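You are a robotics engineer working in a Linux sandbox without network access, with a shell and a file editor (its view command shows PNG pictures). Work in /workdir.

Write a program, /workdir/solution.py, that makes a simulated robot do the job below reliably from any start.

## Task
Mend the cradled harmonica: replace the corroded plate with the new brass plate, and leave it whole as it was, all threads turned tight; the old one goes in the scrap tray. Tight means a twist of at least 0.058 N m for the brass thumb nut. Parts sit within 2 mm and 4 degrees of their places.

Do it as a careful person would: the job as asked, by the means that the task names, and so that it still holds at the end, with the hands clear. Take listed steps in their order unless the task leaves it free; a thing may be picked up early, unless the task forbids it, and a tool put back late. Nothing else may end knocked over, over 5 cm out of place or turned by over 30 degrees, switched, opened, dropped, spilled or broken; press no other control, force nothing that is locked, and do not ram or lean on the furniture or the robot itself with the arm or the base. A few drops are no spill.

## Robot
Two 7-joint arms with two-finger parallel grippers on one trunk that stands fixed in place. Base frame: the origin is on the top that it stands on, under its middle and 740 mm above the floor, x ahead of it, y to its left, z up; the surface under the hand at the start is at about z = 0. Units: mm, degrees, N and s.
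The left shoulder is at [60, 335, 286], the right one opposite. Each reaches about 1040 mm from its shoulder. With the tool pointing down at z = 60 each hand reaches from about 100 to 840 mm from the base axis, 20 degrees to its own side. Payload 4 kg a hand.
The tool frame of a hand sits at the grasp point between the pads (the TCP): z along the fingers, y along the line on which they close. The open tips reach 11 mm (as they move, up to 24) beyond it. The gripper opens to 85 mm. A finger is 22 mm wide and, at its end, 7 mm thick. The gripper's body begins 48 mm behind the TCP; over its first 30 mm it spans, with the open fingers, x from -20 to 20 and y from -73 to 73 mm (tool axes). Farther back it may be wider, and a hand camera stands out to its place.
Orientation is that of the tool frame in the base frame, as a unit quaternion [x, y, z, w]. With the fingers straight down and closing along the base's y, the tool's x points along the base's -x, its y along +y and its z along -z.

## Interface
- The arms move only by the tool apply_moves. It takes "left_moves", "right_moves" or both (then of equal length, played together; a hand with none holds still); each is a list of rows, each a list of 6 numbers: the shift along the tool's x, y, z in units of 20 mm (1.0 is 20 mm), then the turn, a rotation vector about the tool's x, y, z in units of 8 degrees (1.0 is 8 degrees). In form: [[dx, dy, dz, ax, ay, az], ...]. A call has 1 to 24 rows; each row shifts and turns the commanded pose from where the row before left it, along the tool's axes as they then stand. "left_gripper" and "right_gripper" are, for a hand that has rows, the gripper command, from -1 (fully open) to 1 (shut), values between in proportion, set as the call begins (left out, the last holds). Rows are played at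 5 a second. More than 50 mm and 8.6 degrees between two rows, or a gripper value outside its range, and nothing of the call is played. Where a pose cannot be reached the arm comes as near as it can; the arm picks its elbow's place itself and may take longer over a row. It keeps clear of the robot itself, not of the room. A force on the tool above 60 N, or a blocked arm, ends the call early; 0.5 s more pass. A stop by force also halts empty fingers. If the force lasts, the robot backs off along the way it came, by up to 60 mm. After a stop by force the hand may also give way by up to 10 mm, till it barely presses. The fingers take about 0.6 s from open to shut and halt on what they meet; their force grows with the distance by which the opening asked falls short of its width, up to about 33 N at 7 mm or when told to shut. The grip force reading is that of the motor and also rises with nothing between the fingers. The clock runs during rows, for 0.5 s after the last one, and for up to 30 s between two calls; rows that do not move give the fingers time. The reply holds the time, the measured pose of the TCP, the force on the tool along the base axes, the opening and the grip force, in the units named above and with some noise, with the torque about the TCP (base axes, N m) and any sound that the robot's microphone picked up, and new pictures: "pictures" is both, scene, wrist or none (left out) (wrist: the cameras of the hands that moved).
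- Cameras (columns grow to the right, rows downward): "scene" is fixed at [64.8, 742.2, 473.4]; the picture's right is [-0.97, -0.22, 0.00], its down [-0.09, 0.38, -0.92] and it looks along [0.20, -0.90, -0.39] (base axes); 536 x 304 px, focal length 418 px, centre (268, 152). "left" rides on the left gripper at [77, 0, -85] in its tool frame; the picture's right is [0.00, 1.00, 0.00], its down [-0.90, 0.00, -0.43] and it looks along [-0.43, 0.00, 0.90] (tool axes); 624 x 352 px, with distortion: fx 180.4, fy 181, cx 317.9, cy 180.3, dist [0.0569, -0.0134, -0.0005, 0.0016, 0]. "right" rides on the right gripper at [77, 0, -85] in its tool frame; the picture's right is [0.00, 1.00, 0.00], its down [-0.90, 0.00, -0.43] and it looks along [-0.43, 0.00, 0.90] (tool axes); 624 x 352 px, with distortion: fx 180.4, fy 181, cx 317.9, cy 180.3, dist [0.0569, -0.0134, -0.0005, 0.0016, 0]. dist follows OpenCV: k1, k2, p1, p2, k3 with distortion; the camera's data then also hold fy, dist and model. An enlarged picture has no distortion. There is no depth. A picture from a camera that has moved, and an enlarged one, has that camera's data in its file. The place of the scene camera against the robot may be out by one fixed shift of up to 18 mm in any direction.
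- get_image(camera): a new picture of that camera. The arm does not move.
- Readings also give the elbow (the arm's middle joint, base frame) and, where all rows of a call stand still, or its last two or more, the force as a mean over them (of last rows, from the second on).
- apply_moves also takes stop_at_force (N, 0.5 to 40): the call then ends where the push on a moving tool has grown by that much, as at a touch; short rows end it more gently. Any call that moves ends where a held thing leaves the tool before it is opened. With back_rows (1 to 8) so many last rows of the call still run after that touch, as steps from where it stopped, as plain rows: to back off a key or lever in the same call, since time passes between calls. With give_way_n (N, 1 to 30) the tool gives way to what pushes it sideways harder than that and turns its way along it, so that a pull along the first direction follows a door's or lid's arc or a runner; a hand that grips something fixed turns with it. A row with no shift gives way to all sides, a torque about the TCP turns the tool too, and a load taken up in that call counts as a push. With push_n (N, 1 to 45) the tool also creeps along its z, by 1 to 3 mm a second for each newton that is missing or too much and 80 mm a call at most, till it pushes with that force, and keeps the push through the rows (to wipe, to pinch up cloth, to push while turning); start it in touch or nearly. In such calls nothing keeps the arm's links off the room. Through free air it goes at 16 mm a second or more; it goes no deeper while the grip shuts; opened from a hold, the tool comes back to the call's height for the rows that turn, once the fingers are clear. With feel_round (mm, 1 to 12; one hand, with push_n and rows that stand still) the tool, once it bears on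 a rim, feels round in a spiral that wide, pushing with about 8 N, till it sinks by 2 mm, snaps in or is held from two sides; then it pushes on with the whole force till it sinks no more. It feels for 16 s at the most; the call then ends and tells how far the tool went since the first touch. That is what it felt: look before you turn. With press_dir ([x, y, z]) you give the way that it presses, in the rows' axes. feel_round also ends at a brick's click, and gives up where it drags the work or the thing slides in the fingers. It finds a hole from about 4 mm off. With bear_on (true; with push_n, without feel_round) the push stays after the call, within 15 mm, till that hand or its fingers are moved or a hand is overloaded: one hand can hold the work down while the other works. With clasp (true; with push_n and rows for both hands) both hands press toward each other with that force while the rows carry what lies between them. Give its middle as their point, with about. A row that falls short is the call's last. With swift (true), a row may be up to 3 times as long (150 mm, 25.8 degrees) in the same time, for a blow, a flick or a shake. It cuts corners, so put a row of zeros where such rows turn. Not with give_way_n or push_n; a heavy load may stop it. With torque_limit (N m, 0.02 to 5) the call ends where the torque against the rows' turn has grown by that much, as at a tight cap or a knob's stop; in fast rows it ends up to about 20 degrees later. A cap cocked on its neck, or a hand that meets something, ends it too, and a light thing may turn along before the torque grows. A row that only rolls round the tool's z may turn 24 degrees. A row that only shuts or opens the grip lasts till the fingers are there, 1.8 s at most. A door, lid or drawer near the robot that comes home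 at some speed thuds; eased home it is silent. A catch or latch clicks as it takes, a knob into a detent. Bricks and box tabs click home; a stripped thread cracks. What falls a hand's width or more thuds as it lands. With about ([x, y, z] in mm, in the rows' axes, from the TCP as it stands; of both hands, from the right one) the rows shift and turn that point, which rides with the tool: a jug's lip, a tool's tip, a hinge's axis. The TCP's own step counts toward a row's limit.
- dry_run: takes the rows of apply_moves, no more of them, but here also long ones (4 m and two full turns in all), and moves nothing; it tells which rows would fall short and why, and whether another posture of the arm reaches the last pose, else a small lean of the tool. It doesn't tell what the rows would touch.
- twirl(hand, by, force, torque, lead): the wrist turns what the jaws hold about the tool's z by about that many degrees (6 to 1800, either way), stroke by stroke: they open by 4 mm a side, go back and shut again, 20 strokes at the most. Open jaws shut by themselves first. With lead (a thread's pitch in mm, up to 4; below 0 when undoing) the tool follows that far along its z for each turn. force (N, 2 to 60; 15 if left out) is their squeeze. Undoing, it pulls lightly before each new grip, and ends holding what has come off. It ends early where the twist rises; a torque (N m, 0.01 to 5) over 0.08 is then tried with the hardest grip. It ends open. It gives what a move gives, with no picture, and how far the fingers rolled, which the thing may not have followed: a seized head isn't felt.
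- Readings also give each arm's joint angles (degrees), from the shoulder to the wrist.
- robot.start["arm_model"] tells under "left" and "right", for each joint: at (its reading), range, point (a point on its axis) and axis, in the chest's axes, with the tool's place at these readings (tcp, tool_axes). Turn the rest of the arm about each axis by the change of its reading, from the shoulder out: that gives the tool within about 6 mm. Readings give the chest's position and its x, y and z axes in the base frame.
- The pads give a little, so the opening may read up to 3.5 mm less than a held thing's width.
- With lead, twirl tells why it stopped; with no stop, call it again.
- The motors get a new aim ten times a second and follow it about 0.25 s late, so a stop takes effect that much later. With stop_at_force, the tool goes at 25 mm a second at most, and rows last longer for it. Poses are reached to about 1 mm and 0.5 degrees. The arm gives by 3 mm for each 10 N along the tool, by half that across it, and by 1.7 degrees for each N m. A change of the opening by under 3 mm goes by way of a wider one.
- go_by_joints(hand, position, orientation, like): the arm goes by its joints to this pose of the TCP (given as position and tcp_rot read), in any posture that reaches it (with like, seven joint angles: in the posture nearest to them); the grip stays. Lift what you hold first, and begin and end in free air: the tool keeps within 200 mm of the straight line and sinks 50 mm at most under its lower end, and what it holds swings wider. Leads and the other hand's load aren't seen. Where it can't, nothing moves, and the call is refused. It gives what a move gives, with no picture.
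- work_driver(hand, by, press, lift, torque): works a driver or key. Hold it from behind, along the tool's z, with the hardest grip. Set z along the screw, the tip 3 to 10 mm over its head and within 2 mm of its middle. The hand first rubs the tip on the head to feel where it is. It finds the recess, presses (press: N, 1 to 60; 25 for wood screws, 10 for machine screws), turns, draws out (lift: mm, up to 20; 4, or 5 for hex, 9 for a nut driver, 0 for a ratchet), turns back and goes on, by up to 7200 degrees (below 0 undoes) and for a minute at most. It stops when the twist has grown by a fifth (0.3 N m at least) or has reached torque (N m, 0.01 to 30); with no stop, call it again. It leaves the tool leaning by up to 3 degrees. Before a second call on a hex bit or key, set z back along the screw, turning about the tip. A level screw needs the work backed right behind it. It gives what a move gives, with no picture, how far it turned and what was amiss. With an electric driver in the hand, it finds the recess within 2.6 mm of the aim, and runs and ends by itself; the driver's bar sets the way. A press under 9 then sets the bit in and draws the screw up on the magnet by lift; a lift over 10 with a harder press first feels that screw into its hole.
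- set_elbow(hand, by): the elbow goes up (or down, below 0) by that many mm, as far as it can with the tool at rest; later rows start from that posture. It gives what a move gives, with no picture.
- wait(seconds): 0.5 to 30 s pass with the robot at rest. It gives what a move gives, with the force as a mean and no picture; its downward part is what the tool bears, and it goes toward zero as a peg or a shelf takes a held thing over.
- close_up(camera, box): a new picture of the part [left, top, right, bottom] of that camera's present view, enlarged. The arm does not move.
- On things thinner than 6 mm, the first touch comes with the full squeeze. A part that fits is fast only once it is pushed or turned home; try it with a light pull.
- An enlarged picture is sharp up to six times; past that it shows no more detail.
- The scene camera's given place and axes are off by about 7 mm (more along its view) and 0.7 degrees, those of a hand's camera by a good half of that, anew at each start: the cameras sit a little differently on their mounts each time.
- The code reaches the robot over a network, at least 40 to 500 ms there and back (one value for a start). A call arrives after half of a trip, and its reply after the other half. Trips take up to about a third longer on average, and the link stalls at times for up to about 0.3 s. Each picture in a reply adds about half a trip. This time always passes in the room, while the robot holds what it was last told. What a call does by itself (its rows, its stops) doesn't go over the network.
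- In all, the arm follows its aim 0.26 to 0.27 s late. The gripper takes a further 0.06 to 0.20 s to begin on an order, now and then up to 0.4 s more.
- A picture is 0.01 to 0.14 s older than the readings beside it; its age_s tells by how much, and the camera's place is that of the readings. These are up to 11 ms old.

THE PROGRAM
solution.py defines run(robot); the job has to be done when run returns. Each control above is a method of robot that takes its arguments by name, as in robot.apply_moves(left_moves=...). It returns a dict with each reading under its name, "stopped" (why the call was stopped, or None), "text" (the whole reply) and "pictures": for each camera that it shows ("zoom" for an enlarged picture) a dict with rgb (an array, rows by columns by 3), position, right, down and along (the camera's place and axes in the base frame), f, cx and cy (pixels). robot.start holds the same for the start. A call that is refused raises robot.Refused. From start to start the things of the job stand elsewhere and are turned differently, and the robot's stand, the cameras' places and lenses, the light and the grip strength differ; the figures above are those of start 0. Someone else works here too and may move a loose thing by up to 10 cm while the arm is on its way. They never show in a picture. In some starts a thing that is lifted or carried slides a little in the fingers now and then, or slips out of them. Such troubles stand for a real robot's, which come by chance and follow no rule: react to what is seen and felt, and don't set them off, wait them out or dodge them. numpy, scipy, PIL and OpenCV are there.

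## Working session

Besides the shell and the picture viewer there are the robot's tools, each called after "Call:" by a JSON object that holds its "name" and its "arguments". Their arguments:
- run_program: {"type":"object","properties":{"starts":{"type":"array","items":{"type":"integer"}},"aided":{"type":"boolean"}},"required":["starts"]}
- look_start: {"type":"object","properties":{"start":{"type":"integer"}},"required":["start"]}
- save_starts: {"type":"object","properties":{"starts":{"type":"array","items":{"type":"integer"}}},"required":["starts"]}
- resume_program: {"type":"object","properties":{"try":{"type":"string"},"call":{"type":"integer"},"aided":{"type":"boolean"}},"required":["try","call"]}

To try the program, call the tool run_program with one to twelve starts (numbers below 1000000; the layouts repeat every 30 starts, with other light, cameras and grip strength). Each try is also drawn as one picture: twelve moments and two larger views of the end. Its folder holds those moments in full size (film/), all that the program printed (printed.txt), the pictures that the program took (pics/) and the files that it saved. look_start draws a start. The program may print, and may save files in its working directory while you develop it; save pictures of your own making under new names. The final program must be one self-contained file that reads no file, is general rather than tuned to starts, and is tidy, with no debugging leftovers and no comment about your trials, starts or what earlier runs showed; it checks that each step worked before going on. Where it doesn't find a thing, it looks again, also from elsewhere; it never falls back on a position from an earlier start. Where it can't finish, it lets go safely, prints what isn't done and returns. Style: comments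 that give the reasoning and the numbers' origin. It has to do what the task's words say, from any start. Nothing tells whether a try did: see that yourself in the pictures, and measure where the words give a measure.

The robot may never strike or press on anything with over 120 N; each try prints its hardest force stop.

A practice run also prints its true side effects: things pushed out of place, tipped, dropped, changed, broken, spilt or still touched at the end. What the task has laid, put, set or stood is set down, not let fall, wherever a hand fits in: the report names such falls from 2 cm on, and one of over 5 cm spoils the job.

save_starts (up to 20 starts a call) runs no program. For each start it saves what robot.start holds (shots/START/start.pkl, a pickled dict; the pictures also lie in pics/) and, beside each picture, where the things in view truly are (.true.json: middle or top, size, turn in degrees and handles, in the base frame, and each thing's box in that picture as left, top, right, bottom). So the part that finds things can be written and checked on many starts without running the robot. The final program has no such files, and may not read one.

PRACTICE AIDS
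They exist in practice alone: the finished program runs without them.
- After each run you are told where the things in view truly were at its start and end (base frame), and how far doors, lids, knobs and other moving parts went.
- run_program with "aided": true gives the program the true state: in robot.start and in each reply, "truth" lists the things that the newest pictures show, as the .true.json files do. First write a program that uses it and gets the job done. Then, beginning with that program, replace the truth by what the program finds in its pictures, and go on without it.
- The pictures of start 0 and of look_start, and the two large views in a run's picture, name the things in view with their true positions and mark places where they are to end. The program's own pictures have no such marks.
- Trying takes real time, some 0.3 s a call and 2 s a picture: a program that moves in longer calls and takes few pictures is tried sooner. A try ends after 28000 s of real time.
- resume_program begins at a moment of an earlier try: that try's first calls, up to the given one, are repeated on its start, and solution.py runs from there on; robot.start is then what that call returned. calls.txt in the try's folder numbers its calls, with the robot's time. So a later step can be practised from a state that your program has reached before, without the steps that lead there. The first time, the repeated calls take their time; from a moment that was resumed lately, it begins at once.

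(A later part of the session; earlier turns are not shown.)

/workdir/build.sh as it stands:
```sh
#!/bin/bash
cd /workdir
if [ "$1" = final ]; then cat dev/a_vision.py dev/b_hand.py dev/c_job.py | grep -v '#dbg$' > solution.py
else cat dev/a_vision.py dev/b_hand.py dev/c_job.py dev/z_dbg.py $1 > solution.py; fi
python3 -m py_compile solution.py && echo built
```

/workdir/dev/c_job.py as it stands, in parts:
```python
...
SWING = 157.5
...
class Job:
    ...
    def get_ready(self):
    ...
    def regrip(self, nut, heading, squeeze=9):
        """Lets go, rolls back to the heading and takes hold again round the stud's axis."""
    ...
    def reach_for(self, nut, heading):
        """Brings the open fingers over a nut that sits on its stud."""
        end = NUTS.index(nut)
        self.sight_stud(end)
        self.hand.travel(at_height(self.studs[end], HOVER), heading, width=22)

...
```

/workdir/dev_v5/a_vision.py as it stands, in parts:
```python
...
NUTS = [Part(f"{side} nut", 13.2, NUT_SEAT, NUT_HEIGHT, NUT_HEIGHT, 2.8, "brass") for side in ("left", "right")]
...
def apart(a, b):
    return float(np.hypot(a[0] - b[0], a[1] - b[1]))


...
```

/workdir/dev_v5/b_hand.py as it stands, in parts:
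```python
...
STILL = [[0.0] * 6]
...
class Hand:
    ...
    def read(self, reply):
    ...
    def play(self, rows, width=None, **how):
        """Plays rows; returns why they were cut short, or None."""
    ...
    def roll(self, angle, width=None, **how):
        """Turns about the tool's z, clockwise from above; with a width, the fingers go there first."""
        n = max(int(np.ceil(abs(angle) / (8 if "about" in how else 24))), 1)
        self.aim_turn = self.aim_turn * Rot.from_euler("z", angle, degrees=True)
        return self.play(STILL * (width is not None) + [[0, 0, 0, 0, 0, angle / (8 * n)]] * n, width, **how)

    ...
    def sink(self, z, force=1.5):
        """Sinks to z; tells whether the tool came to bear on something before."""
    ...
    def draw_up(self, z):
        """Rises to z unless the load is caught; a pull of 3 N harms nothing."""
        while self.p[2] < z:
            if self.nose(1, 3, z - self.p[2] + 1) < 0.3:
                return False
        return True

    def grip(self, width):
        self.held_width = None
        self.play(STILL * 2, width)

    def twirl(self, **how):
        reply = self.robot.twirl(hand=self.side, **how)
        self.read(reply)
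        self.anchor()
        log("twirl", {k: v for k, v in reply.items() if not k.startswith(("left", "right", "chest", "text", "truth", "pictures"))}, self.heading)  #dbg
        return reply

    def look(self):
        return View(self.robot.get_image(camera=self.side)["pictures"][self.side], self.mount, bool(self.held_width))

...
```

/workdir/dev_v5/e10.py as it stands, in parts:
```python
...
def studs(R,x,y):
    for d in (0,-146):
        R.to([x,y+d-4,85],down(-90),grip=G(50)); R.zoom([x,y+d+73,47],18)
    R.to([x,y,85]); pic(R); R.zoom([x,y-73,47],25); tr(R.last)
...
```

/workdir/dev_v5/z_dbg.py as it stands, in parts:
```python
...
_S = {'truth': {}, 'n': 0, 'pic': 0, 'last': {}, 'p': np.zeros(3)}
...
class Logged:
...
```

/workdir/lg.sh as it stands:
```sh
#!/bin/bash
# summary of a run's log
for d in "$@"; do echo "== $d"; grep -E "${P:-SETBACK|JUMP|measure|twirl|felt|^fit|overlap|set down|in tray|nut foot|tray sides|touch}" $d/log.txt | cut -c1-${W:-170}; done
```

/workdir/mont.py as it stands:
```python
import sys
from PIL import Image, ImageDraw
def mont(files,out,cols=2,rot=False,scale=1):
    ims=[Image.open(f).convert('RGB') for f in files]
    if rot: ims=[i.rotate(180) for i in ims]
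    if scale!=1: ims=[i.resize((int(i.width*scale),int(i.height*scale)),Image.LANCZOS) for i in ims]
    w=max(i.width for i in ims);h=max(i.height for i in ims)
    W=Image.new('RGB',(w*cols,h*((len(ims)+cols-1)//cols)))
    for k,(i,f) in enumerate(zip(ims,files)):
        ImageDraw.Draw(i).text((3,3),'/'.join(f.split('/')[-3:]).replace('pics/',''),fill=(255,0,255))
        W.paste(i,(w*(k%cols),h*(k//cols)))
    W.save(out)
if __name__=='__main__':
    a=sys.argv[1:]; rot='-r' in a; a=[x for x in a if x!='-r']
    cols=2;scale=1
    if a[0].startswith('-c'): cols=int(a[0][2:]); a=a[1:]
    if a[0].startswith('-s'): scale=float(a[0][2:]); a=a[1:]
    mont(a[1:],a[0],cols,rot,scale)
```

View /workdir/runs/046_start26/film.png

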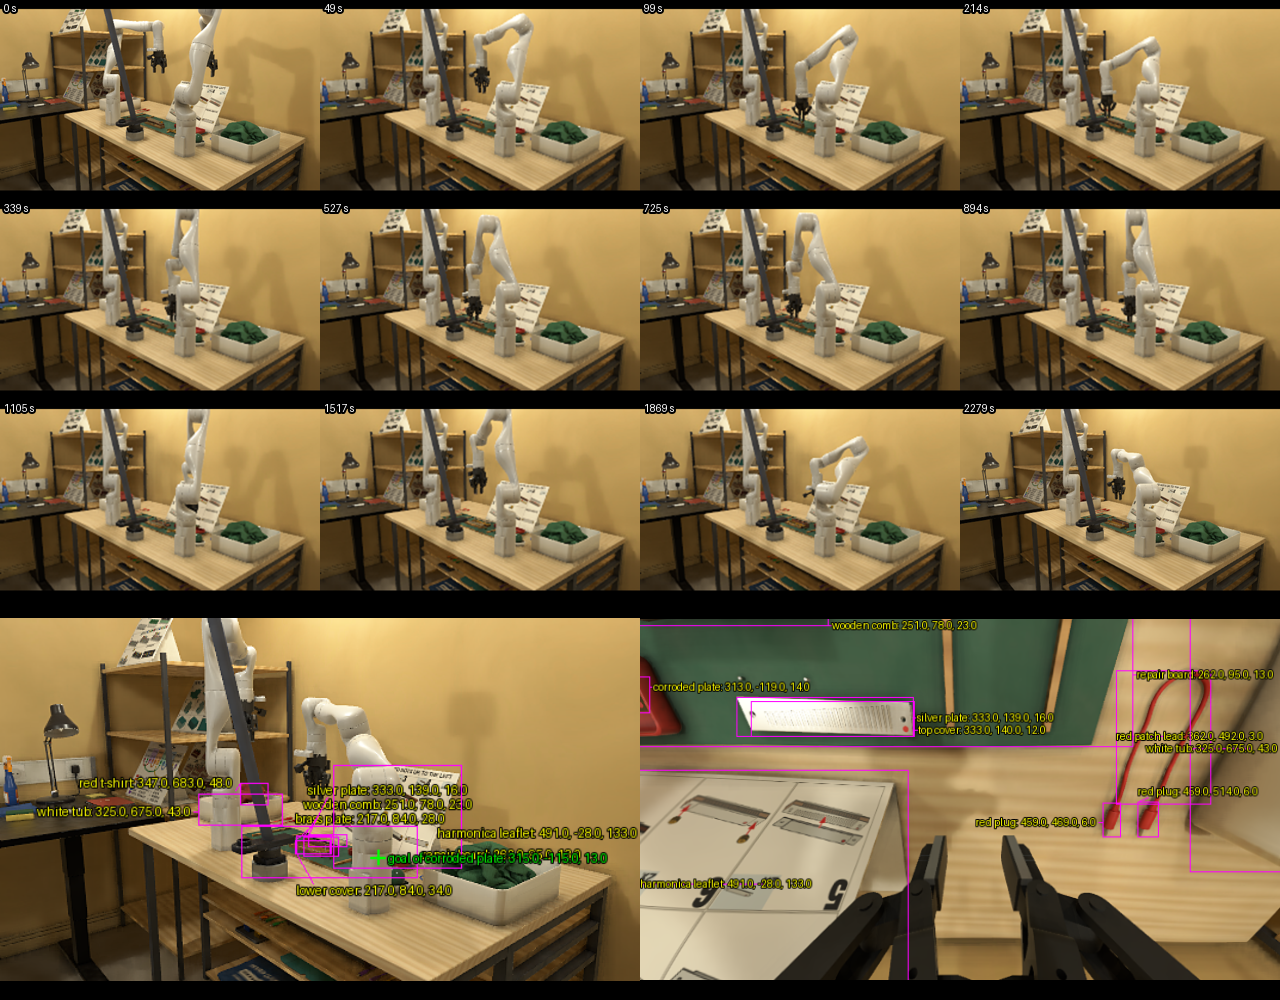

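```bash
cd /workdir && ls runs/046_start26/pics | grep png | head -5; grep -n -E "close_up|get_image" runs/046_start26/log.txt | awk -F'#' '{print NR, $2}' | awk '$2>=619 && $2<=700' | cut -c1-60 | tr '\n' ';'; sed -n 1,3p runs/046_start26/calls.txt | cut -c1-200
```

```text
000_left.png
000_right.png
000_scene.png
005_right.png
008_right.png
103 619 close_up [276, 70, 380, 142];104 620 close_up [273, 259, 377, 331];105 622 close_up [273, 0, 393, 114];106 624 get_image ;107 636 get_image ;108 639 close_up [276, 0, 380, 112];109 641 close_up [270, 26, 377, 148];110 643 close_up [172, 27, 281, 150];111 645 close_up [271, 26, 377, 148];112 647 close_up [174, 25, 283, 148];113 662 close_up [268, 0, 390, 117];114 676 get_image ;115 679 close_up [275, 0, 379, 111];116 681 close_up [273, 0, 379, 111];117 683 close_up [274, 36, 381, 144];118 685 close_up [148, 36, 266, 141];119 687 close_up [279, 0, 385, 110];120 689 close_up [275, 0, 379, 111];121 691 close_up [273, 50, 377, 137];122 693 close_up [367, 47, 474, 136];123 695 close_up [274, 48, 378, 135];124 697 close_up [371, 43, 479, 134];1 0.8 s apply_moves
2 6.1 s go_by_joints
3 8.9 s apply_moves
```

```bash
cd /workdir && cd runs/046_start26/pics && ls | grep -E "^(622|662|676|679|681|683|685).*png" && python3 ../../../mont.py -c3 -s0.7 /tmp/m.png $(ls | grep -E "^(622|662|679|681|683|685).*png")
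```

```text
622_right.png
676_zoom.png
679_zoom.png
```

View /tmp/m.png

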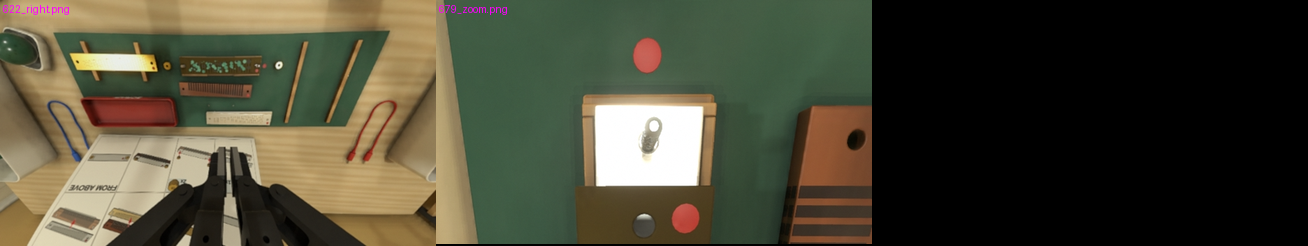

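```bash
cd /workdir/runs/046_start26/pics && ls | grep png | awk -F_ '$1>=679 && $1<=770' | tr '\n' ' '; python3 ../../../mont.py -c4 -s0.55 /tmp/m.png $(ls | grep png | awk -F_ '$1>=698 && $1<=760' | grep zoom | sed -n '1p;6,12p')
```

```text
679_zoom.png 682_right.png 694_right.png 697_zoom.png 699_zoom.png 701_zoom.png 703_zoom.png 705_zoom.png 721_zoom.png 735_right.png 738_zoom.png 740_zoom.png 742_zoom.png 744_zoom.png 746_zoom.png 748_zoom.png 750_zoom.png 752_zoom.png 754_zoom.png 756_zoom.png 
```

View /tmp/m.png

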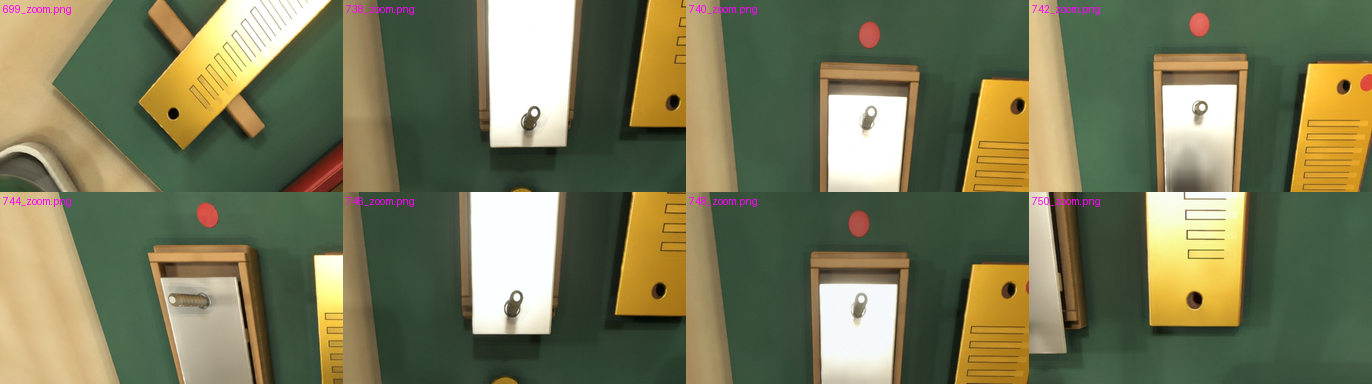

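```bash
cd /workdir && P="SETBACK|JUMP|DROP|RAKE|^measure|overlap|^fit|confirm|^pull|^grasp|LEFT|^set down" W=170 ./lg.sh runs/046_start28 | awk '/DROP silver/{f=1} f' | head -90; tail -8 runs/046_start28/log.txt | cut -c1-220
```

```text
DROP silver plate at [0, -5] -> [0, -4, 48] y-90 t0
SETBACK park silver plate dropped
measure silver plate [215.42 140.9   47.8 ] 89.905 0.04 span 145.578 dots [0.97 0.04]
measure top cover [326.67 192.17   8.92] 89.921 -0.19 span 145.896 dots [1.03 0.11]
overlap 0.0 0.04 6.899
grasp silver plate 30.2 shift [-0.28  0.22 18.4 ] lean 0
pull silver plate True -0.56
JUMP silver plate [216.0, 142.0, 54.0] -> silvp [245, 145, 18] y-90 t36 z[9, 28] call 266 hand [243.1 153.4  71.7]
SETBACK park silver plate it slipped out of the fingers
measure silver plate [326.52 192.47   8.76] 89.953 -0.158 span 145.94 dots [1.02 0.15]
JUMP silver plate [245.0, 145.0, 18.0] -> silvp [250, 143, 10] y-90 t0 z[9, 10] call 326 hand [245.8 235.2  33. ]
RAKE silver plate 1 ahead 9.006 aside -27.423
measure silver plate [249.05 142.86   8.68] 89.984 -0.214 span 146.037 dots [0.84 0.03]
measure top cover [326.36 192.26   9.32] 89.82 0.107 span 145.846 dots [0.96 0.08]
overlap -6.868 35 -27.123
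JUMP silver plate [250.0, 144.0, 10.0] -> silvp [251, 150, 10] y-89 t0 z[9, 10] call 368 hand [261.6  57.5  33.1]
JUMP silver plate [251.0, 150.0, 10.0] -> silvp [252, 156, 10] y-88 t0 z[9, 10] call 369 hand [271.4  64.1  33.2]
JUMP silver plate [252.0, 156.0, 10.0] -> silvp [254, 161, 10] y-86 t0 z[9, 10] call 370 hand [283.   70.4  33.2]
RAKE silver plate None ahead -2.512 aside -32.784
measure silver plate [253.25 161.86   9.42] 94.069 -0.24 span 146.006 dots [0.82 0.02]
measure top cover [326.42 192.37   8.72] 89.854 0.521 span 146.156 dots [0.98 0.07]
overlap -6.868 35 -26.223
JUMP silver plate [254.0, 161.0, 10.0] -> silvp [257, 155, 10] y-88 t0 z[9, 10] call 417 hand [261.7 247.   33.1]
JUMP silver plate [257.0, 155.0, 10.0] -> silvp [258, 150, 10] y-90 t0 z[9, 10] call 418 hand [271.6 241.7  33.1]
JUMP silver plate [258.0, 150.0, 10.0] -> silvp [259, 143, 10] y-91 t0 z[9, 10] call 419 hand [282.  234.5  33.1]
RAKE silver plate None ahead 16.499 aside -36.963
measure silver plate [258.26 142.33   9.01] 88.306 0.29 span 145.775 dots [0.86 0.04]
measure top cover [326.38 192.03  10.21] 90.07 0.023 span 146.07 dots [0.97 0.18]
overlap -6.868 35 -20.123
JUMP silver plate [259.0, 142.0, 10.0] -> silvp [261, 149, 10] y-90 t0 z[9, 10] call 465 hand [266.7  57.1  33. ]
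JUMP silver plate [261.0, 154.0, 10.0] -> silvp [263, 160, 10] y-87 t0 z[9, 10] call 467 hand [288.4  68.6  33.1]
RAKE silver plate None ahead -3.025 aside -42.0
measure silver plate [262.27 162.53   8.42] 93.487 -0.544 span 146.017 dots [0.83 0.05]
measure top cover [326.53 192.46   9.15] 89.88 -0.308 span 146.263 dots [0.95 0.18]
overlap -6.868 35 -7.323
JUMP silver plate [263.0, 161.0, 10.0] -> silvp [266, 156, 10] y-89 t0 z[9, 10] call 511 hand [268.7 248.5  33.2]
JUMP silver plate [266.0, 156.0, 10.0] -> silvp [267, 150, 10] y-90 t0 z[9, 10] call 512 hand [278.3 241.7  33.1]
JUMP silver plate [267.0, 150.0, 10.0] -> silvp [269, 143, 10] y-92 t0 z[9, 10] call 513 hand [289.  234.5  33.1]
RAKE silver plate None ahead 17.18 aside -45.98
measure silver plate [269.28 139.15   9.15] 86.616 0.075 span 145.736 dots [0.85 0.02]
measure top cover [329.3  191.91   9.33] 88.294 0.085 span 145.751 dots [0.96 0.07]
overlap -6.868 35 2.077
grasp silver plate 29.4 shift [-7.17  0.06 25.8 ] lean 35
pull silver plate True -0.23
set down silver plate 0.2
grasp comb 27.8 shift [-0.29 -1.26 25.7 ] lean 0.0
pull comb True -0.41
set down comb -0.1
grasp corroded plate 29.7 shift [ 0.4  -0.78 21.6 ] lean 0.0
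pull corroded plate True -0.45
set down corroded plate 2.0
measure brass plate [211.03 -70.14  15.71] 90.155 -0.397 span 146.06 dots [0.88 0.04]
overlap 0.0 0 5.0
grasp brass plate 30.0 shift [-0.26  0.03 20.4 ] lean 0
pull brass plate True -0.6
fit brass plate 0.3 [-0.21  0.  ]
measure comb [271.69 148.38   9.1 ] 89.781 -0.004 span 146.286 dots [0.64 0.1 ]
overlap 0.0 0 8.525
grasp comb 28.1 shift [ 1.21  0.6  25.2 ] lean 0
pull comb True -0.02
fit comb -0.4 [-0.4  0.1]
measure silver plate [329.25 192.42  15.  ] 87.362 -0.311 span 145.926 dots [1.01 0.06]
overlap 0.0 0 5.9
grasp silver plate 30.0 shift [ 0.78  0.18 19.2 ] lean 0
pull silver plate True -0.64
DROP silver plate at [41, 4] -> [41, 3, 10] y-91 t0
SETBACK install silver plate dropped
measure silver plate [256.36 148.73   8.77] 89.239 -0.322 span 146.112 dots [0.98 0.07]
measure top cover [328.24 192.13   9.65] 87.759 -0.131 span 145.889 dots [1.02 0.11]
overlap -6.868 35 -20.023
JUMP silver plate [257.0, 148.0, 10.0] -> silvp [269, 166, 10] y-91 t1 z[9, 11] call 768 hand [257.6 246.2  54.9]
JUMP silver plate [269.0, 166.0, 10.0] -> silvp [283, 186, 10] y-91 t0 z[9, 11] call 769 hand [257.2 246.   47. ]
RAKE silver plate None ahead 3.974 aside -40.704
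measure silver plate [282.45 186.13   8.38] 88.869 0.263 span 146.113 dots [0.82 0.05]
measure top cover [329.94 191.71   9.54] 87.551 -0.023 span 146.103 dots [0.98 0.17]
overlap -6.868 35 2.077
grasp silver plate 29.4 shift [-6.73  0.02 25.8 ] lean 35
pull silver plate True -0.45
set down silver plate 0.3
measure silver plate [329.19 191.16  15.18] 87.641 -0.238 span 146.304 dots [1.   0.07]
overlap 0.0 0 5.7
grasp silver plate 29.9 shift [ 0.06 -0.5  19.4 ] lean 0
pull silver plate True -0.48
fit silver plate 0.1 [-0.01  0.86]
measure top cover [328.15 192.14   9.55] 87.661 -0.005 span 145.75 dots [1.02 0.11]
overlap 0.0 0 6.025
grasp top cover 27.9 shift [-0.06  0.65 24.1 ] lean 0
pull top cover True -0.38
JUMP top cover [239.0, 137.0, 56.0] -> topc [261, 137, 12] y-90 t180 z[9, 15] call 881 hand [238.9 138.4  76.9]
DROP top cover at [23, -7] -> [45, -8, 12] y-90 t180
  #954 t1736 n12 {'push_n': 2.5} p [324.3 193.6  33. ] h89.8 F [ 0.  -0.3  1. ] T [-0.03, 0.04, 0.02] w 28.0 g 31.2 J [64, 53, 2, 74, -2, 51, 28] 
  #955 t1739 n8 {'push_n': 2.5} p [324.3 193.6  33. ] h89.7 F [ 0.  -0.4  2.3] T [-0.05, 0.07, 0.0] w 28.0 g 31.3 J [64, 53, 2, 74, -2, 51, 28] 
set down top cover 0.2
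  #956 t1740 n2 {'right_': 0.24} p [325.4 193.6  32.7] h89.8 F [-0.4 -0.4  1.7] T [0.01, -0.01, -0.02] w 32.0 g 0.1 J [64, 53, 2, 74, -2, 52, 28] 
  #957 t1741 n2  p [325.4 193.1  42.6] h89.8 F [0. 1. 0.] T [-0.02, 0.02, -0.03] w 32.0 g 0.1 J [64, 52, 2, 74, -2, 53, 28] 
  #958 t1742 n2 {'right_': 0.11} p [325.4 193.2  42.6] h89.8 F [ 0.3  0.2 -0. ] T [0.0, 0.0, -0.03] w 37.9 g 0.1 J [64, 52, 2, 74, -2, 53, 28] 
  #959 t1744 n4  p [325.6 192.1  90.9] h89.8 F [0.2 0.3 1.3] T [0.01, 0.03, 0.01] w 37.9 g 0.1 J [64, 48, 2, 72, -1, 58, 28] 
  #960 t1745 n4  p [326.2 192.2 148.3] h89.8 F [0.2 0.2 0.4] T [0.03, -0.01, -0.02] w 37.9 g 0.0 J [63, 44, 1, 68, -1, 66, 27] 
```

```bash
cd /workdir && P="SETBACK|JUMP|DROP|RAKE|^measure|overlap|^fit|confirm|^pull|^grasp|LEFT|^set down" W=230 ./lg.sh runs/046_start28 | awk '/DROP top/{f=1} f' | head -30; n=$(grep -n "call 768" runs/046_start28/log.txt | head -1 | cut -d: -f1); sed -n "$((n-8)),$((n+12))p" runs/046_start28/log.txt | cut -c1-200 | sed 's/ J \[[^]]*\]//'; tail -15 runs/046_start28/calls.txt | tr '\n' ';'; cat dev/x7.py
```

```text
DROP top cover at [23, -7] -> [45, -8, 12] y-90 t180
SETBACK install top cover dropped
measure top cover [260.37 137.53   9.8 ] 90.442 0.685 span 145.871 dots [0.05 0.03]
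overlap 0.0 0 -15.275
JUMP top cover [261.0, 138.0, 12.0] -> topc [262, 145, 12] y-88 t180 z[9, 15] call 917 hand [271.3  52.7  33.2]
JUMP top cover [262.0, 145.0, 12.0] -> topc [263, 150, 12] y-86 t180 z[9, 15] call 918 hand [281.   58.8  33.3]
JUMP top cover [263.0, 150.0, 12.0] -> topc [264, 155, 12] y-84 t180 z[9, 15] call 919 hand [291.5  64.2  33.2]
JUMP top cover [264.0, 155.0, 12.0] -> topc [267, 160, 12] y-80 t180 z[9, 15] call 920 hand [302.5  71.1  33.2]
RAKE top cover None ahead -7.648 aside -44.64
measure top cover [266.34 159.6    9.8 ] 99.491 0.22 span 145.833 dots [0.07 0.03]
overlap 0.0 0 6.025
grasp top cover 28.0 shift [-0.14 -0.85 23.8 ] lean 0
pull top cover True -0.23
  #948 t1723 n2 {'left_g': -1.0} LEFT [290.6 570.  340.3] h-0.0 F [ 0.1 -0.3 -0.4] T [0.01, 0.0, 0.02] w 85.1 g 0.0 J [-42, 3, 4, 97, 0, 79, 46] 
pull top cover True -0.27
set down top cover 0.2
  #760 t1388 n5 {'stop_a': 4} p [256.8 245.4  71.7] h90.0 F [0.5 0.7 0.3] T [0.0, 0.02, 0.05] w 3.5 g 0.0 
  #761 t1389 n1 {'stop_a': 4} p [257.5 244.6  71.4] h90.0 F [ 0.4  0.3 -0.5] T [0.03, -0.01, -0.02] w 3.5 g 0.0 
  #762 t1390 n1 {'stop_a': 4} p [257.3 244.6  71.3] h90.0 F [ 0.3 -0.2 -0.5] T [0.03, 0.02, 0.02] w 3.5 g 0.1 
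  #763 t1391 n1 {'stop_a': 4} p [256.4 245.2  72.3] h90.0 F [-0.2 -0.7  0.8] T [-0.02, 0.0, -0.01] w 3.5 g 0.1 
  #764 t1392 n1 {'stop_a': 4} p [258.  245.5  72.2] h90.0 F [-0.6  0.1 -0.2] T [0.02, -0.01, 0.02] w 3.5 g 0.0 
  #765 t1393 n1 {'stop_a': 4} p [256.9 246.   72.2] h90.0 F [-0.2  0.4  1.1] T [0.01, -0.02, -0.02] w 3.5 g 0.1 
  #766 t1394 n1 {'stop_a': 4} p [257.  245.9  72. ] h90.0 F [-0.5  0.   0.3] T [0.02, -0.02, -0.01] w 3.5 g 0.0 
  #767 t1397 n12 {'push_n': 1.5} p [256.8 246.   63.9] h90.0 F [-0.2  0.1  0. ] T [-0.02, 0.0, 0.01] w 3.5 g 0.1 
JUMP silver plate [257.0, 148.0, 10.0] -> silvp [269, 166, 10] y-91 t1 z[9, 11] call 768 hand [257.6 246.2  54.9]
  #768 t1400 n12 {'push_n': 1.5} p [257.6 246.2  55.1] h90.0 F [ 0.1 -0.2 -0.1] T [0.0, -0.02, 0.0] w 3.5 g 0.2 
JUMP silver plate [269.0, 166.0, 10.0] -> silvp [283, 186, 10] y-91 t0 z[9, 11] call 769 hand [257.2 246.   47. ]
  #769 t1403 n12 {'push_n': 1.5} p [257.2 246.   47.2] h90.0 F [-0.   0.1  0.2] T [-0.04, 0.0, -0.03] w 3.5 g 0.0 
  #770 t1406 n12 {'push_n': 1.5} p [256.9 246.   39. ] h90.0 F [-0.   0.1  0. ] T [-0.01, -0.03, -0.01] w 3.5 g 0.1 
  #771 t1409 n12 {'push_n': 1.5} p [257.6 246.3  33.2] h90.0 F [-0.1 -0.   0.6] T [0.03, 0.02, -0.01] w 3.5 g 0.0 
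  #772 t1412 n12 {'push_n': 1.5} p [257.3 246.2  33.2] h90.0 F [-0.1 -0.1  1.6] T [0.0, -0.01, -0.02] w 3.5 g 0.1 
felt True 8.8
  #773 t1414 n4 {'push_n': 1} p [257.5 239.6  33.3] h90.0 F [0.5 0.8 0.9] T [-0.02, 0.02, -0.03] w 3.5 g 0.1 
  #774 t1416 n4 {'push_n': 1} p [268.2 234.4  34.8] h90.0 F [-0.6  0.6  2.3] T [0.02, 0.0, 0.04] w 3.5 g 0.1 
  #775 t1417 n4 {'push_n': 1} p [278.8 227.5  35.1] h90.0 F [ 0.   0.1 -0.2] T [0.01, 0.01, 0.03] w 3.5 g 0.0 
  #776 t1418 n4 {'push_n': 1} p [287.8 220.9  35. ] h90.0 F [0.2 1.  1.8] T [-0.05, -0.07, 0.0] w 3.3 g 0.0 
  #777 t1420 n4 {'push_n': 1} p [298.3 214.8  34.9] h90.0 F [ 0.3 -0.1  0. ] T [0.0, 0.01, 0.01] w 3.5 g 0.1 
946 1719.9 s apply_moves;947 1721.4 s apply_moves;948 1722.7 s apply_moves;949 1724.2 s apply_moves;950 1725.7 s apply_moves;951 1727.2 s apply_moves;952 1730.8 s apply_moves;953 1733.3 s apply_moves;954 1736.4 s apply_moves;955 1738.7 s apply_moves;956 1740.0 s apply_moves;957 1741.1 s apply_moves;958 1742.4 s apply_moves;959 1743.9 s apply_moves;960 1745.4 s apply_moves;
def run(robot):
    robot = Logged(robot)
    job = Job(robot); hand, left = job.hand, job.left
    job.clear_left_arm()
    hand.rise(310, step=25)
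    hand.travel(np.array([217, 95, 150.]), 90, width=28)
    job.hold = Hold(np.array([0, 0, 24.]), 0.0)
    job.close_on = lambda *a: log('meet', left.joints, left.reply['left_elbow'], left.p, left.heading, left.lean)
    job.set_down = lambda *a: hand.travel(np.array([327, 95, 90.]), 90)
    job.spots[COVER] = None
    part = COVER._replace(width=2.9)
    job.spots[part] = None
    job.turn_over(part)
    hand.rise(170); hand.swing(*RIGHT_REST)
```

```bash
cd /workdir && cat > dev/x12.py <<'EOF'

def nutz(job, end):
    job.hand.look()
    t = min([x for x in _S['truth'] if 'nut' in x['name']], key=lambda x: apart(x['centre'], job.studs[end]), default=None)
    b = [x for x in _S['truth'] if 'lower cover' in x['name']]
    return t and (t['centre'], t['yaw'], t['tilt'], b and b[0]['foot_top_z'])
def run(robot):
    robot = Logged(robot)
    job = Job(robot); hand = job.hand
    job.get_ready()
    nut, end = NUTS[1], 1
    job.reach_for(nut, 90 - SWING)
    def pull(tag):
        z = hand.p[2]
        hand.draw_up(z + 2.5); hand.play(STILL * 4)
        f = hand.force[2]
        print(tag, 'pull %.2f' % f, 'rose %.1f' % (hand.p[2] - z), nutz(job, end))
        if f < -0.7: hand.sink(z)
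        return f > -0.7
    def drop():
        hand.draw_up(80); hand.grip(21); hand.grip(21); print('dropped', nutz(job, end))
    for stroke in range(9):
        job.regrip(nut, 90 - SWING, 9 if stroke else 0)
        hand.roll(-2 * SWING)
        if stroke >= 5 and pull('stroke %d' % stroke): break
    drop()
    job.regrip(nut, hand.heading)
    if pull('no turn'):
        drop()
    job.regrip(nut, 90 - SWING); hand.roll(-2 * SWING)
    if pull('one stroke'):
        drop()
    job.regrip(nut, 90 - SWING, 0); hand.roll(-2 * SWING)
    if pull('hard stroke'):
        drop()
    job.regrip(nut, 90 - SWING); hand.roll(-2 * SWING, push_n=1, press_dir=[0, 0, -1])
    if pull('stroke pulling'):
        drop()
    job.regrip(nut, 90 + SWING); hand.roll(2 * SWING); print('cw', nutz(job, end))
    for k in range(3):
        job.regrip(nut, 90 - SWING); hand.roll(-2 * SWING)
        if pull('cw then ccw %d' % k):
            drop(); break
    job.regrip(nut, 90)
    r = hand.twirl(by=-500, force=15, lead=-0.7)
    print(r['text'][-300:], hand.p, hand.width, nutz(job, end))
EOF
./build.sh dev/x12.py
```

```text
built
```

Call:
{"name": "run_program", "arguments": {"starts": [13,26], "aided": true}}

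```text
start 13: the program crashed; ended at 237 s after 128 calls; force stops 0; side effects: harp nut1 is still touched; picture: runs/047_start13/film.png
truly, at the start (base frame, mm): brass plate middle [262.0, -170.0, 18.0], turned -90.0 degrees; wooden comb middle [267.0, 45.0, 33.0], turned -90.0 degrees; silver plate middle [267.0, 45.0, 39.0], turned -90.0 degrees; top cover middle [267.0, 45.0, 43.0], turned -90.0 degrees; brass thumb nut middle [267.0, 118.0, 47.0], turned -90.0 degrees; brass thumb nut middle [267.0, -28.0, 47.0], turned -90.0 degrees; corroded plate middle [267.0, 45.0, 28.0], turned -90.0 degrees; harp scrap top [367.0, -165.0, 13.0], turned -90.0 degrees; blue plug middle [509.0, -328.0, 6.0], turned -90.0 degrees; blue patch lead middle [412.0, -351.0, 3.0]; blue plug middle [509.0, -373.0, 6.0], turned -90.0 degrees; scrap tray middle [367.0, -165.0, 19.0], turned -90.0 degrees; harmonica leaflet middle [557.0, 126.0, 133.0], turned -83.0 degrees; trackball ball middle [227.0, -341.0, 31.0], turned 99.0 degrees; green t-shirt middle [369.0, -539.0, 50.0]; small white dish middle [227.0, -341.0, 10.0], turned -81.0 degrees
truly, at the end (base frame, mm): brass plate middle [262.0, -170.0, 18.0], turned -90.0 degrees; wooden comb middle [267.0, 46.0, 33.0], turned -90.0 degrees; silver plate middle [267.0, 46.0, 39.0], turned -90.0 degrees; top cover middle [267.0, 46.0, 43.0], turned -90.0 degrees; brass thumb nut middle [267.0, 119.0, 47.0], turned -90.0 degrees; brass thumb nut middle [266.0, -27.0, 51.0], turned -44.0 degrees; corroded plate middle [267.0, 46.0, 28.0], turned -90.0 degrees; harp scrap top [367.0, -165.0, 13.0], turned -90.0 degrees; lower cover middle [267.0, 46.0, 34.0], turned -90.0 degrees; repair board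 middle [312.0, 45.0, 13.0], turned -90.0 degrees; scrap tray middle [367.0, -165.0, 19.0], turned -90.0 degrees; red t-shirt middle [397.0, 633.0, 48.0]; trackball ball middle [227.0, -341.0, 31.0], turned 99.0 degrees; harmonica leaflet middle [557.0, 126.0, 133.0], turned -83.0 degrees; small white dish middle [227.0, -341.0, 10.0], turned -81.0 degrees; white tub middle [375.0, 625.0, 43.0], turned -90.0 degrees
stroke 5 pull -1.55 rose 3.4 ([266.0, -28.0, 53.0], -1.0, 1, [21.0, 51.0])
stroke 6 pull -0.23 rose 3.5 ([266.0, -29.0, 55.0], -45.0, 2, [21.0, 48.0])
dropped ([267.0, -28.0, 51.0], -44.0, 0, [21.0, 48.0])
no turn pull -1.31 rose 2.7 ([266.0, -28.0, 53.0], -44.0, 1, [21.0, 50.0])
one stroke pull -1.40 rose 3.0 ([267.0, -27.0, 54.0], -45.0, 1, [21.0, 51.0])
hard stroke pull -1.43 rose 2.9 ([267.0, -27.0, 54.0], -43.0, 1, [21.0, 51.0])
stroke pulling pull -1.26 rose 2.6 ([266.0, -27.0, 54.0], -43.0, 1, [21.0, 51.0])
Traceback (most recent call last):
  File "solution.py", line 1465, in run
    job.regrip(nut, 90 + SWING); hand.roll(2 * SWING); print('cw', nutz(job, end))
    ~~~~~~~~~~^^^^^^^^^^^^^^^^^
  File "solution.py", line 1234, in regrip
    hand.settle(at_height(self.studs[NUTS.index(nut)], NUT_TIPS + tip_reach(14)), heading, askew=1.5)
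    ~~~~~~~~~~~^^^^^^^^^^^^^^^^^^^^^^^^^^^^^^^^^^^^^^^^^^^^^^^^^^^^^^^^^^^^^^^^^^^^^^^^^^^^^^^^^^^^^^
  File "solution.py", line 538, in settle
    self.move(point, heading, lean, step=4)
    ~~~~~~~~~^^^^^^^^^^^^^^^^^^^^^^^^^^^^^^
  File "solution.py", line 508, in move
    raise Stopped(f"a move was stopped ({stop})")
<run_path>.Stopped: a move was stopped (stopped in row 1 (right hand): the force on the tool changed by as much as was asked; the commanded pose now lies on the row's line, as far along as the tool got)

start 26: the program crashed; ended at 235 s after 123 calls; force stops 0; side effects: harp nut1 is still touched; picture: runs/047_start26/film.png
truly, at the start (base frame, mm): brass plate middle [212.0, -120.0, 18.0], turned -90.0 degrees; wooden comb middle [217.0, 95.0, 33.0], turned -90.0 degrees; silver plate middle [217.0, 95.0, 39.0], turned -90.0 degrees; top cover middle [217.0, 95.0, 43.0], turned -90.0 degrees; brass thumb nut middle [217.0, 168.0, 47.0], turned -90.0 degrees; brass thumb nut middle [217.0, 22.0, 47.0], turned -90.0 degrees; corroded plate middle [217.0, 95.0, 28.0], turned -90.0 degrees; harp scrap top [317.0, -115.0, 13.0], turned -90.0 degrees; harmonica leaflet middle [487.0, -25.0, 133.0], turned -92.0 degrees; scrap tray middle [317.0, -115.0, 19.0], turned -90.0 degrees; blue plug middle [459.0, -278.0, 6.0], turned -90.0 degrees; blue plug middle [459.0, -323.0, 6.0], turned -90.0 degrees; blue patch lead middle [362.0, -301.0, 3.0]; repair board middle [262.0, 95.0, 13.0], turned -90.0 degrees; red plug middle [459.0, 469.0, 6.0], turned -90.0 degrees; red patch lead middle [362.0, 492.0, 3.0]
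truly, at the end (base frame, mm): brass plate middle [212.0, -120.0, 18.0], turned -90.0 degrees; wooden comb middle [216.0, 96.0, 33.0], turned -90.0 degrees; silver plate middle [216.0, 96.0, 39.0], turned -90.0 degrees; top cover middle [216.0, 96.0, 43.0], turned -90.0 degrees; brass thumb nut middle [217.0, 169.0, 47.0], turned -90.0 degrees; brass thumb nut middle [216.0, 23.0, 51.0], turned -45.0 degrees; corroded plate middle [217.0, 96.0, 28.0], turned -90.0 degrees; harp scrap top [317.0, -115.0, 13.0], turned -90.0 degrees; lower cover middle [216.0, 96.0, 34.0], turned -90.0 degrees; repair board middle [262.0, 95.0, 13.0], turned -90.0 degrees; scrap tray middle [317.0, -115.0, 19.0], turned -90.0 degrees; harmonica leaflet middle [487.0, -25.0, 133.0], turned -92.0 degrees; trackball ball middle [191.0, -289.0, 31.0], turned 71.0 degrees; red t-shirt middle [347.0, 683.0, 48.0]; small white dish middle [191.0, -289.0, 10.0], turned -109.0 degrees; white tub middle [325.0, 675.0, 43.0], turned -90.0 degrees
stroke 5 pull -2.85 rose 2.6 ([216.0, 22.0, 53.0], 0.0, 1, [21.0, 51.0])
stroke 6 pull -0.14 rose 3.8 ([215.0, 22.0, 55.0], -46.0, 1, [21.0, 48.0])
dropped ([216.0, 22.0, 51.0], -44.0, 0, [21.0, 48.0])
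no turn pull -1.24 rose 2.5 ([216.0, 22.0, 54.0], -44.0, 1, [21.0, 51.0])
one stroke pull -0.74 rose 3.6 ([216.0, 23.0, 54.0], -44.0, 1, [21.0, 51.0])
hard stroke pull -1.45 rose 2.4 ([216.0, 23.0, 53.0], -42.0, 1, [21.0, 50.0])
stroke pulling pull -1.13 rose 3.5 ([216.0, 23.0, 58.0], -44.0, 3, [21.0, 55.0])
Traceback (most recent call last):
  File "solution.py", line 1465, in run
    job.regrip(nut, 90 + SWING); hand.roll(2 * SWING); print('cw', nutz(job, end))
    ~~~~~~~~~~^^^^^^^^^^^^^^^^^
  File "solution.py", line 1234, in regrip
    hand.settle(at_height(self.studs[NUTS.index(nut)], NUT_TIPS + tip_reach(14)), heading, askew=1.5)
    ~~~~~~~~~~~^^^^^^^^^^^^^^^^^^^^^^^^^^^^^^^^^^^^^^^^^^^^^^^^^^^^^^^^^^^^^^^^^^^^^^^^^^^^^^^^^^^^^^
  File "solution.py", line 538, in settle
    self.move(point, heading, lean, step=4)
    ~~~~~~~~~^^^^^^^^^^^^^^^^^^^^^^^^^^^^^^
  File "solution.py", line 508, in move
    raise Stopped(f"a move was stopped ({stop})")
<run_path>.Stopped: a move was stopped (stopped in row 2 (right hand): the force on the tool changed by as much as was asked; the commanded pose now lies on the row's line, as far along as the tool got)
```

```bash
cd /workdir && python3 - <<'EOF'
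s=open('dev/x12.py').read()
a=s.index("    job.regrip(nut, hand.heading)\n")
s=s[:a]+'''    for cw in (45, 90, 180, 270):
        job.regrip(nut, 90 + SWING)
        hand.roll(cw); print('cw', cw, nutz(job, end))
        hand.roll(-cw)
        if pull('back'):
            drop(); continue
        job.regrip(nut, 90 - SWING); hand.roll(-2 * SWING)
        if pull('and a stroke'):
            drop()
    job.regrip(nut, 90)
    r = hand.twirl(by=-500, force=15, lead=-0.7)
    print(r['text'][-300:], hand.p, hand.width, nutz(job, end))
'''
open('dev/x12.py','w').write(s)
EOF
./build.sh dev/x12.py
```

```text
built
```

Call:
{"name": "run_program", "arguments": {"starts": [13], "aided": true}}

```text
start 13: the program ran to its end; ended at 359 s after 194 calls; force stops 0; side effects: none; picture: runs/048_start13/film.png
truly, at the start (base frame, mm): brass plate middle [262.0, -170.0, 18.0], turned -90.0 degrees; wooden comb middle [267.0, 45.0, 33.0], turned -90.0 degrees; silver plate middle [267.0, 45.0, 39.0], turned -90.0 degrees; top cover middle [267.0, 45.0, 43.0], turned -90.0 degrees; brass thumb nut middle [267.0, 118.0, 47.0], turned -90.0 degrees; brass thumb nut middle [267.0, -28.0, 47.0], turned -90.0 degrees; corroded plate middle [267.0, 45.0, 28.0], turned -90.0 degrees; harp scrap top [367.0, -165.0, 13.0], turned -90.0 degrees; blue plug middle [509.0, -328.0, 6.0], turned -90.0 degrees; blue patch lead middle [412.0, -351.0, 3.0]; blue plug middle [509.0, -373.0, 6.0], turned -90.0 degrees; scrap tray middle [367.0, -165.0, 19.0], turned -90.0 degrees; harmonica leaflet middle [557.0, 126.0, 133.0], turned -83.0 degrees; trackball ball middle [227.0, -341.0, 31.0], turned 99.0 degrees; green t-shirt middle [369.0, -539.0, 50.0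]; small white dish middle [227.0, -341.0, 10.0], turned -81.0 degrees
truly, at the end (base frame, mm): brass plate middle [262.0, -170.0, 18.0], turned -90.0 degrees; wooden comb middle [267.0, 46.0, 33.0], turned -90.0 degrees; silver plate middle [267.0, 46.0, 39.0], turned -90.0 degrees; top cover middle [267.0, 46.0, 43.0], turned -90.0 degrees; brass thumb nut middle [267.0, 119.0, 47.0], turned -90.0 degrees; brass thumb nut middle [267.0, -27.0, 51.0], turned 137.0 degrees; corroded plate middle [267.0, 46.0, 28.0], turned -90.0 degrees; harp scrap top [367.0, -165.0, 13.0], turned -90.0 degrees; lower cover middle [267.0, 46.0, 34.0], turned -90.0 degrees; repair board middle [312.0, 45.0, 13.0], turned -90.0 degrees; scrap tray middle [367.0, -165.0, 19.0], turned -90.0 degrees; red t-shirt middle [397.0, 633.0, 48.0]; trackball ball middle [227.0, -341.0, 31.0], turned 99.0 degrees; harmonica leaflet middle [557.0, 126.0, 133.0], turned -83.0 degrees; small white dish middle [227.0, -341.0, 10.0], turned -81.0 degrees; white tub middle [375.0, 625.0, 43.0], turned -90.0 degrees
stroke 5 pull -1.37 rose 2.8 ([268.0, -28.0, 53.0], -1.0, 1, [21.0, 51.0])
stroke 6 pull -0.10 rose 3.4 ([267.0, -28.0, 54.0], -46.0, 0, [21.0, 48.0])
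dropped ([267.0, -28.0, 51.0], -42.0, 0, [21.0, 48.0])
cw 45 ([266.0, -28.0, 51.0], -88.0, 2, [21.0, 48.0])
back pull -1.35 rose 2.4 ([266.0, -28.0, 54.0], -44.0, 1, [21.0, 51.0])
and a stroke pull 0.01 rose 3.6 ([267.0, -28.0, 55.0], -90.0, 0, [21.0, 48.0])
dropped ([267.0, -29.0, 51.0], -88.0, 0, [21.0, 48.0])
cw 90 ([266.0, -28.0, 51.0], -179.0, 1, [21.0, 48.0])
back pull -1.32 rose 2.6 ([267.0, -28.0, 53.0], -90.0, 1, [21.0, 50.0])
and a stroke pull -0.22 rose 3.1 ([266.0, -29.0, 54.0], -135.0, 1, [21.0, 48.0])
dropped ([267.0, -29.0, 51.0], -135.0, 0, [21.0, 48.0])
cw 180 ([266.0, -27.0, 51.0], 45.0, 1, [21.0, 48.0])
back pull -1.61 rose 2.9 ([266.0, -28.0, 54.0], -135.0, 1, [21.0, 51.0])
and a stroke pull -0.16 rose 3.4 ([267.0, -28.0, 54.0], 179.0, 0, [21.0, 48.0])
dropped ([267.0, -28.0, 51.0], -177.0, 0, [21.0, 48.0])
cw 270 ([266.0, -27.0, 52.0], -89.0, 2, [21.0, 49.0])
back pull -1.21 rose 2.8 ([267.0, -28.0, 54.0], 180.0, 1, [21.0, 51.0])
and a stroke pull -0.16 rose 3.1 ([266.0, -28.0, 55.0], 135.0, 0, [21.0, 48.0])
dropped ([267.0, -28.0, 51.0], 135.0, 0, [21.0, 48.0])
: [0.0, 0.0, -0.01]
right_grip_width: 22.3
right_grasp_force: 0.1
right_joint angles: [20.2, 40.8, -51.4, 118.9, 48.0, 43.3, 127.0]
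right_elbow: [317.4, -243.0, 604.4]
chest position: [0.1, -0.1, 285.8]
chest axes: [[1.0, 0.0, 0.0], [0.0, 1.0, 0.0], [0.0, 0.0, 1.0]]
fingers rolled: -500.0
strokes: 6 [267.3 -26.7  74.4] 22.3 ([267.0, -27.0, 51.0], 137.0, 0, [21.0, 48.0])
```

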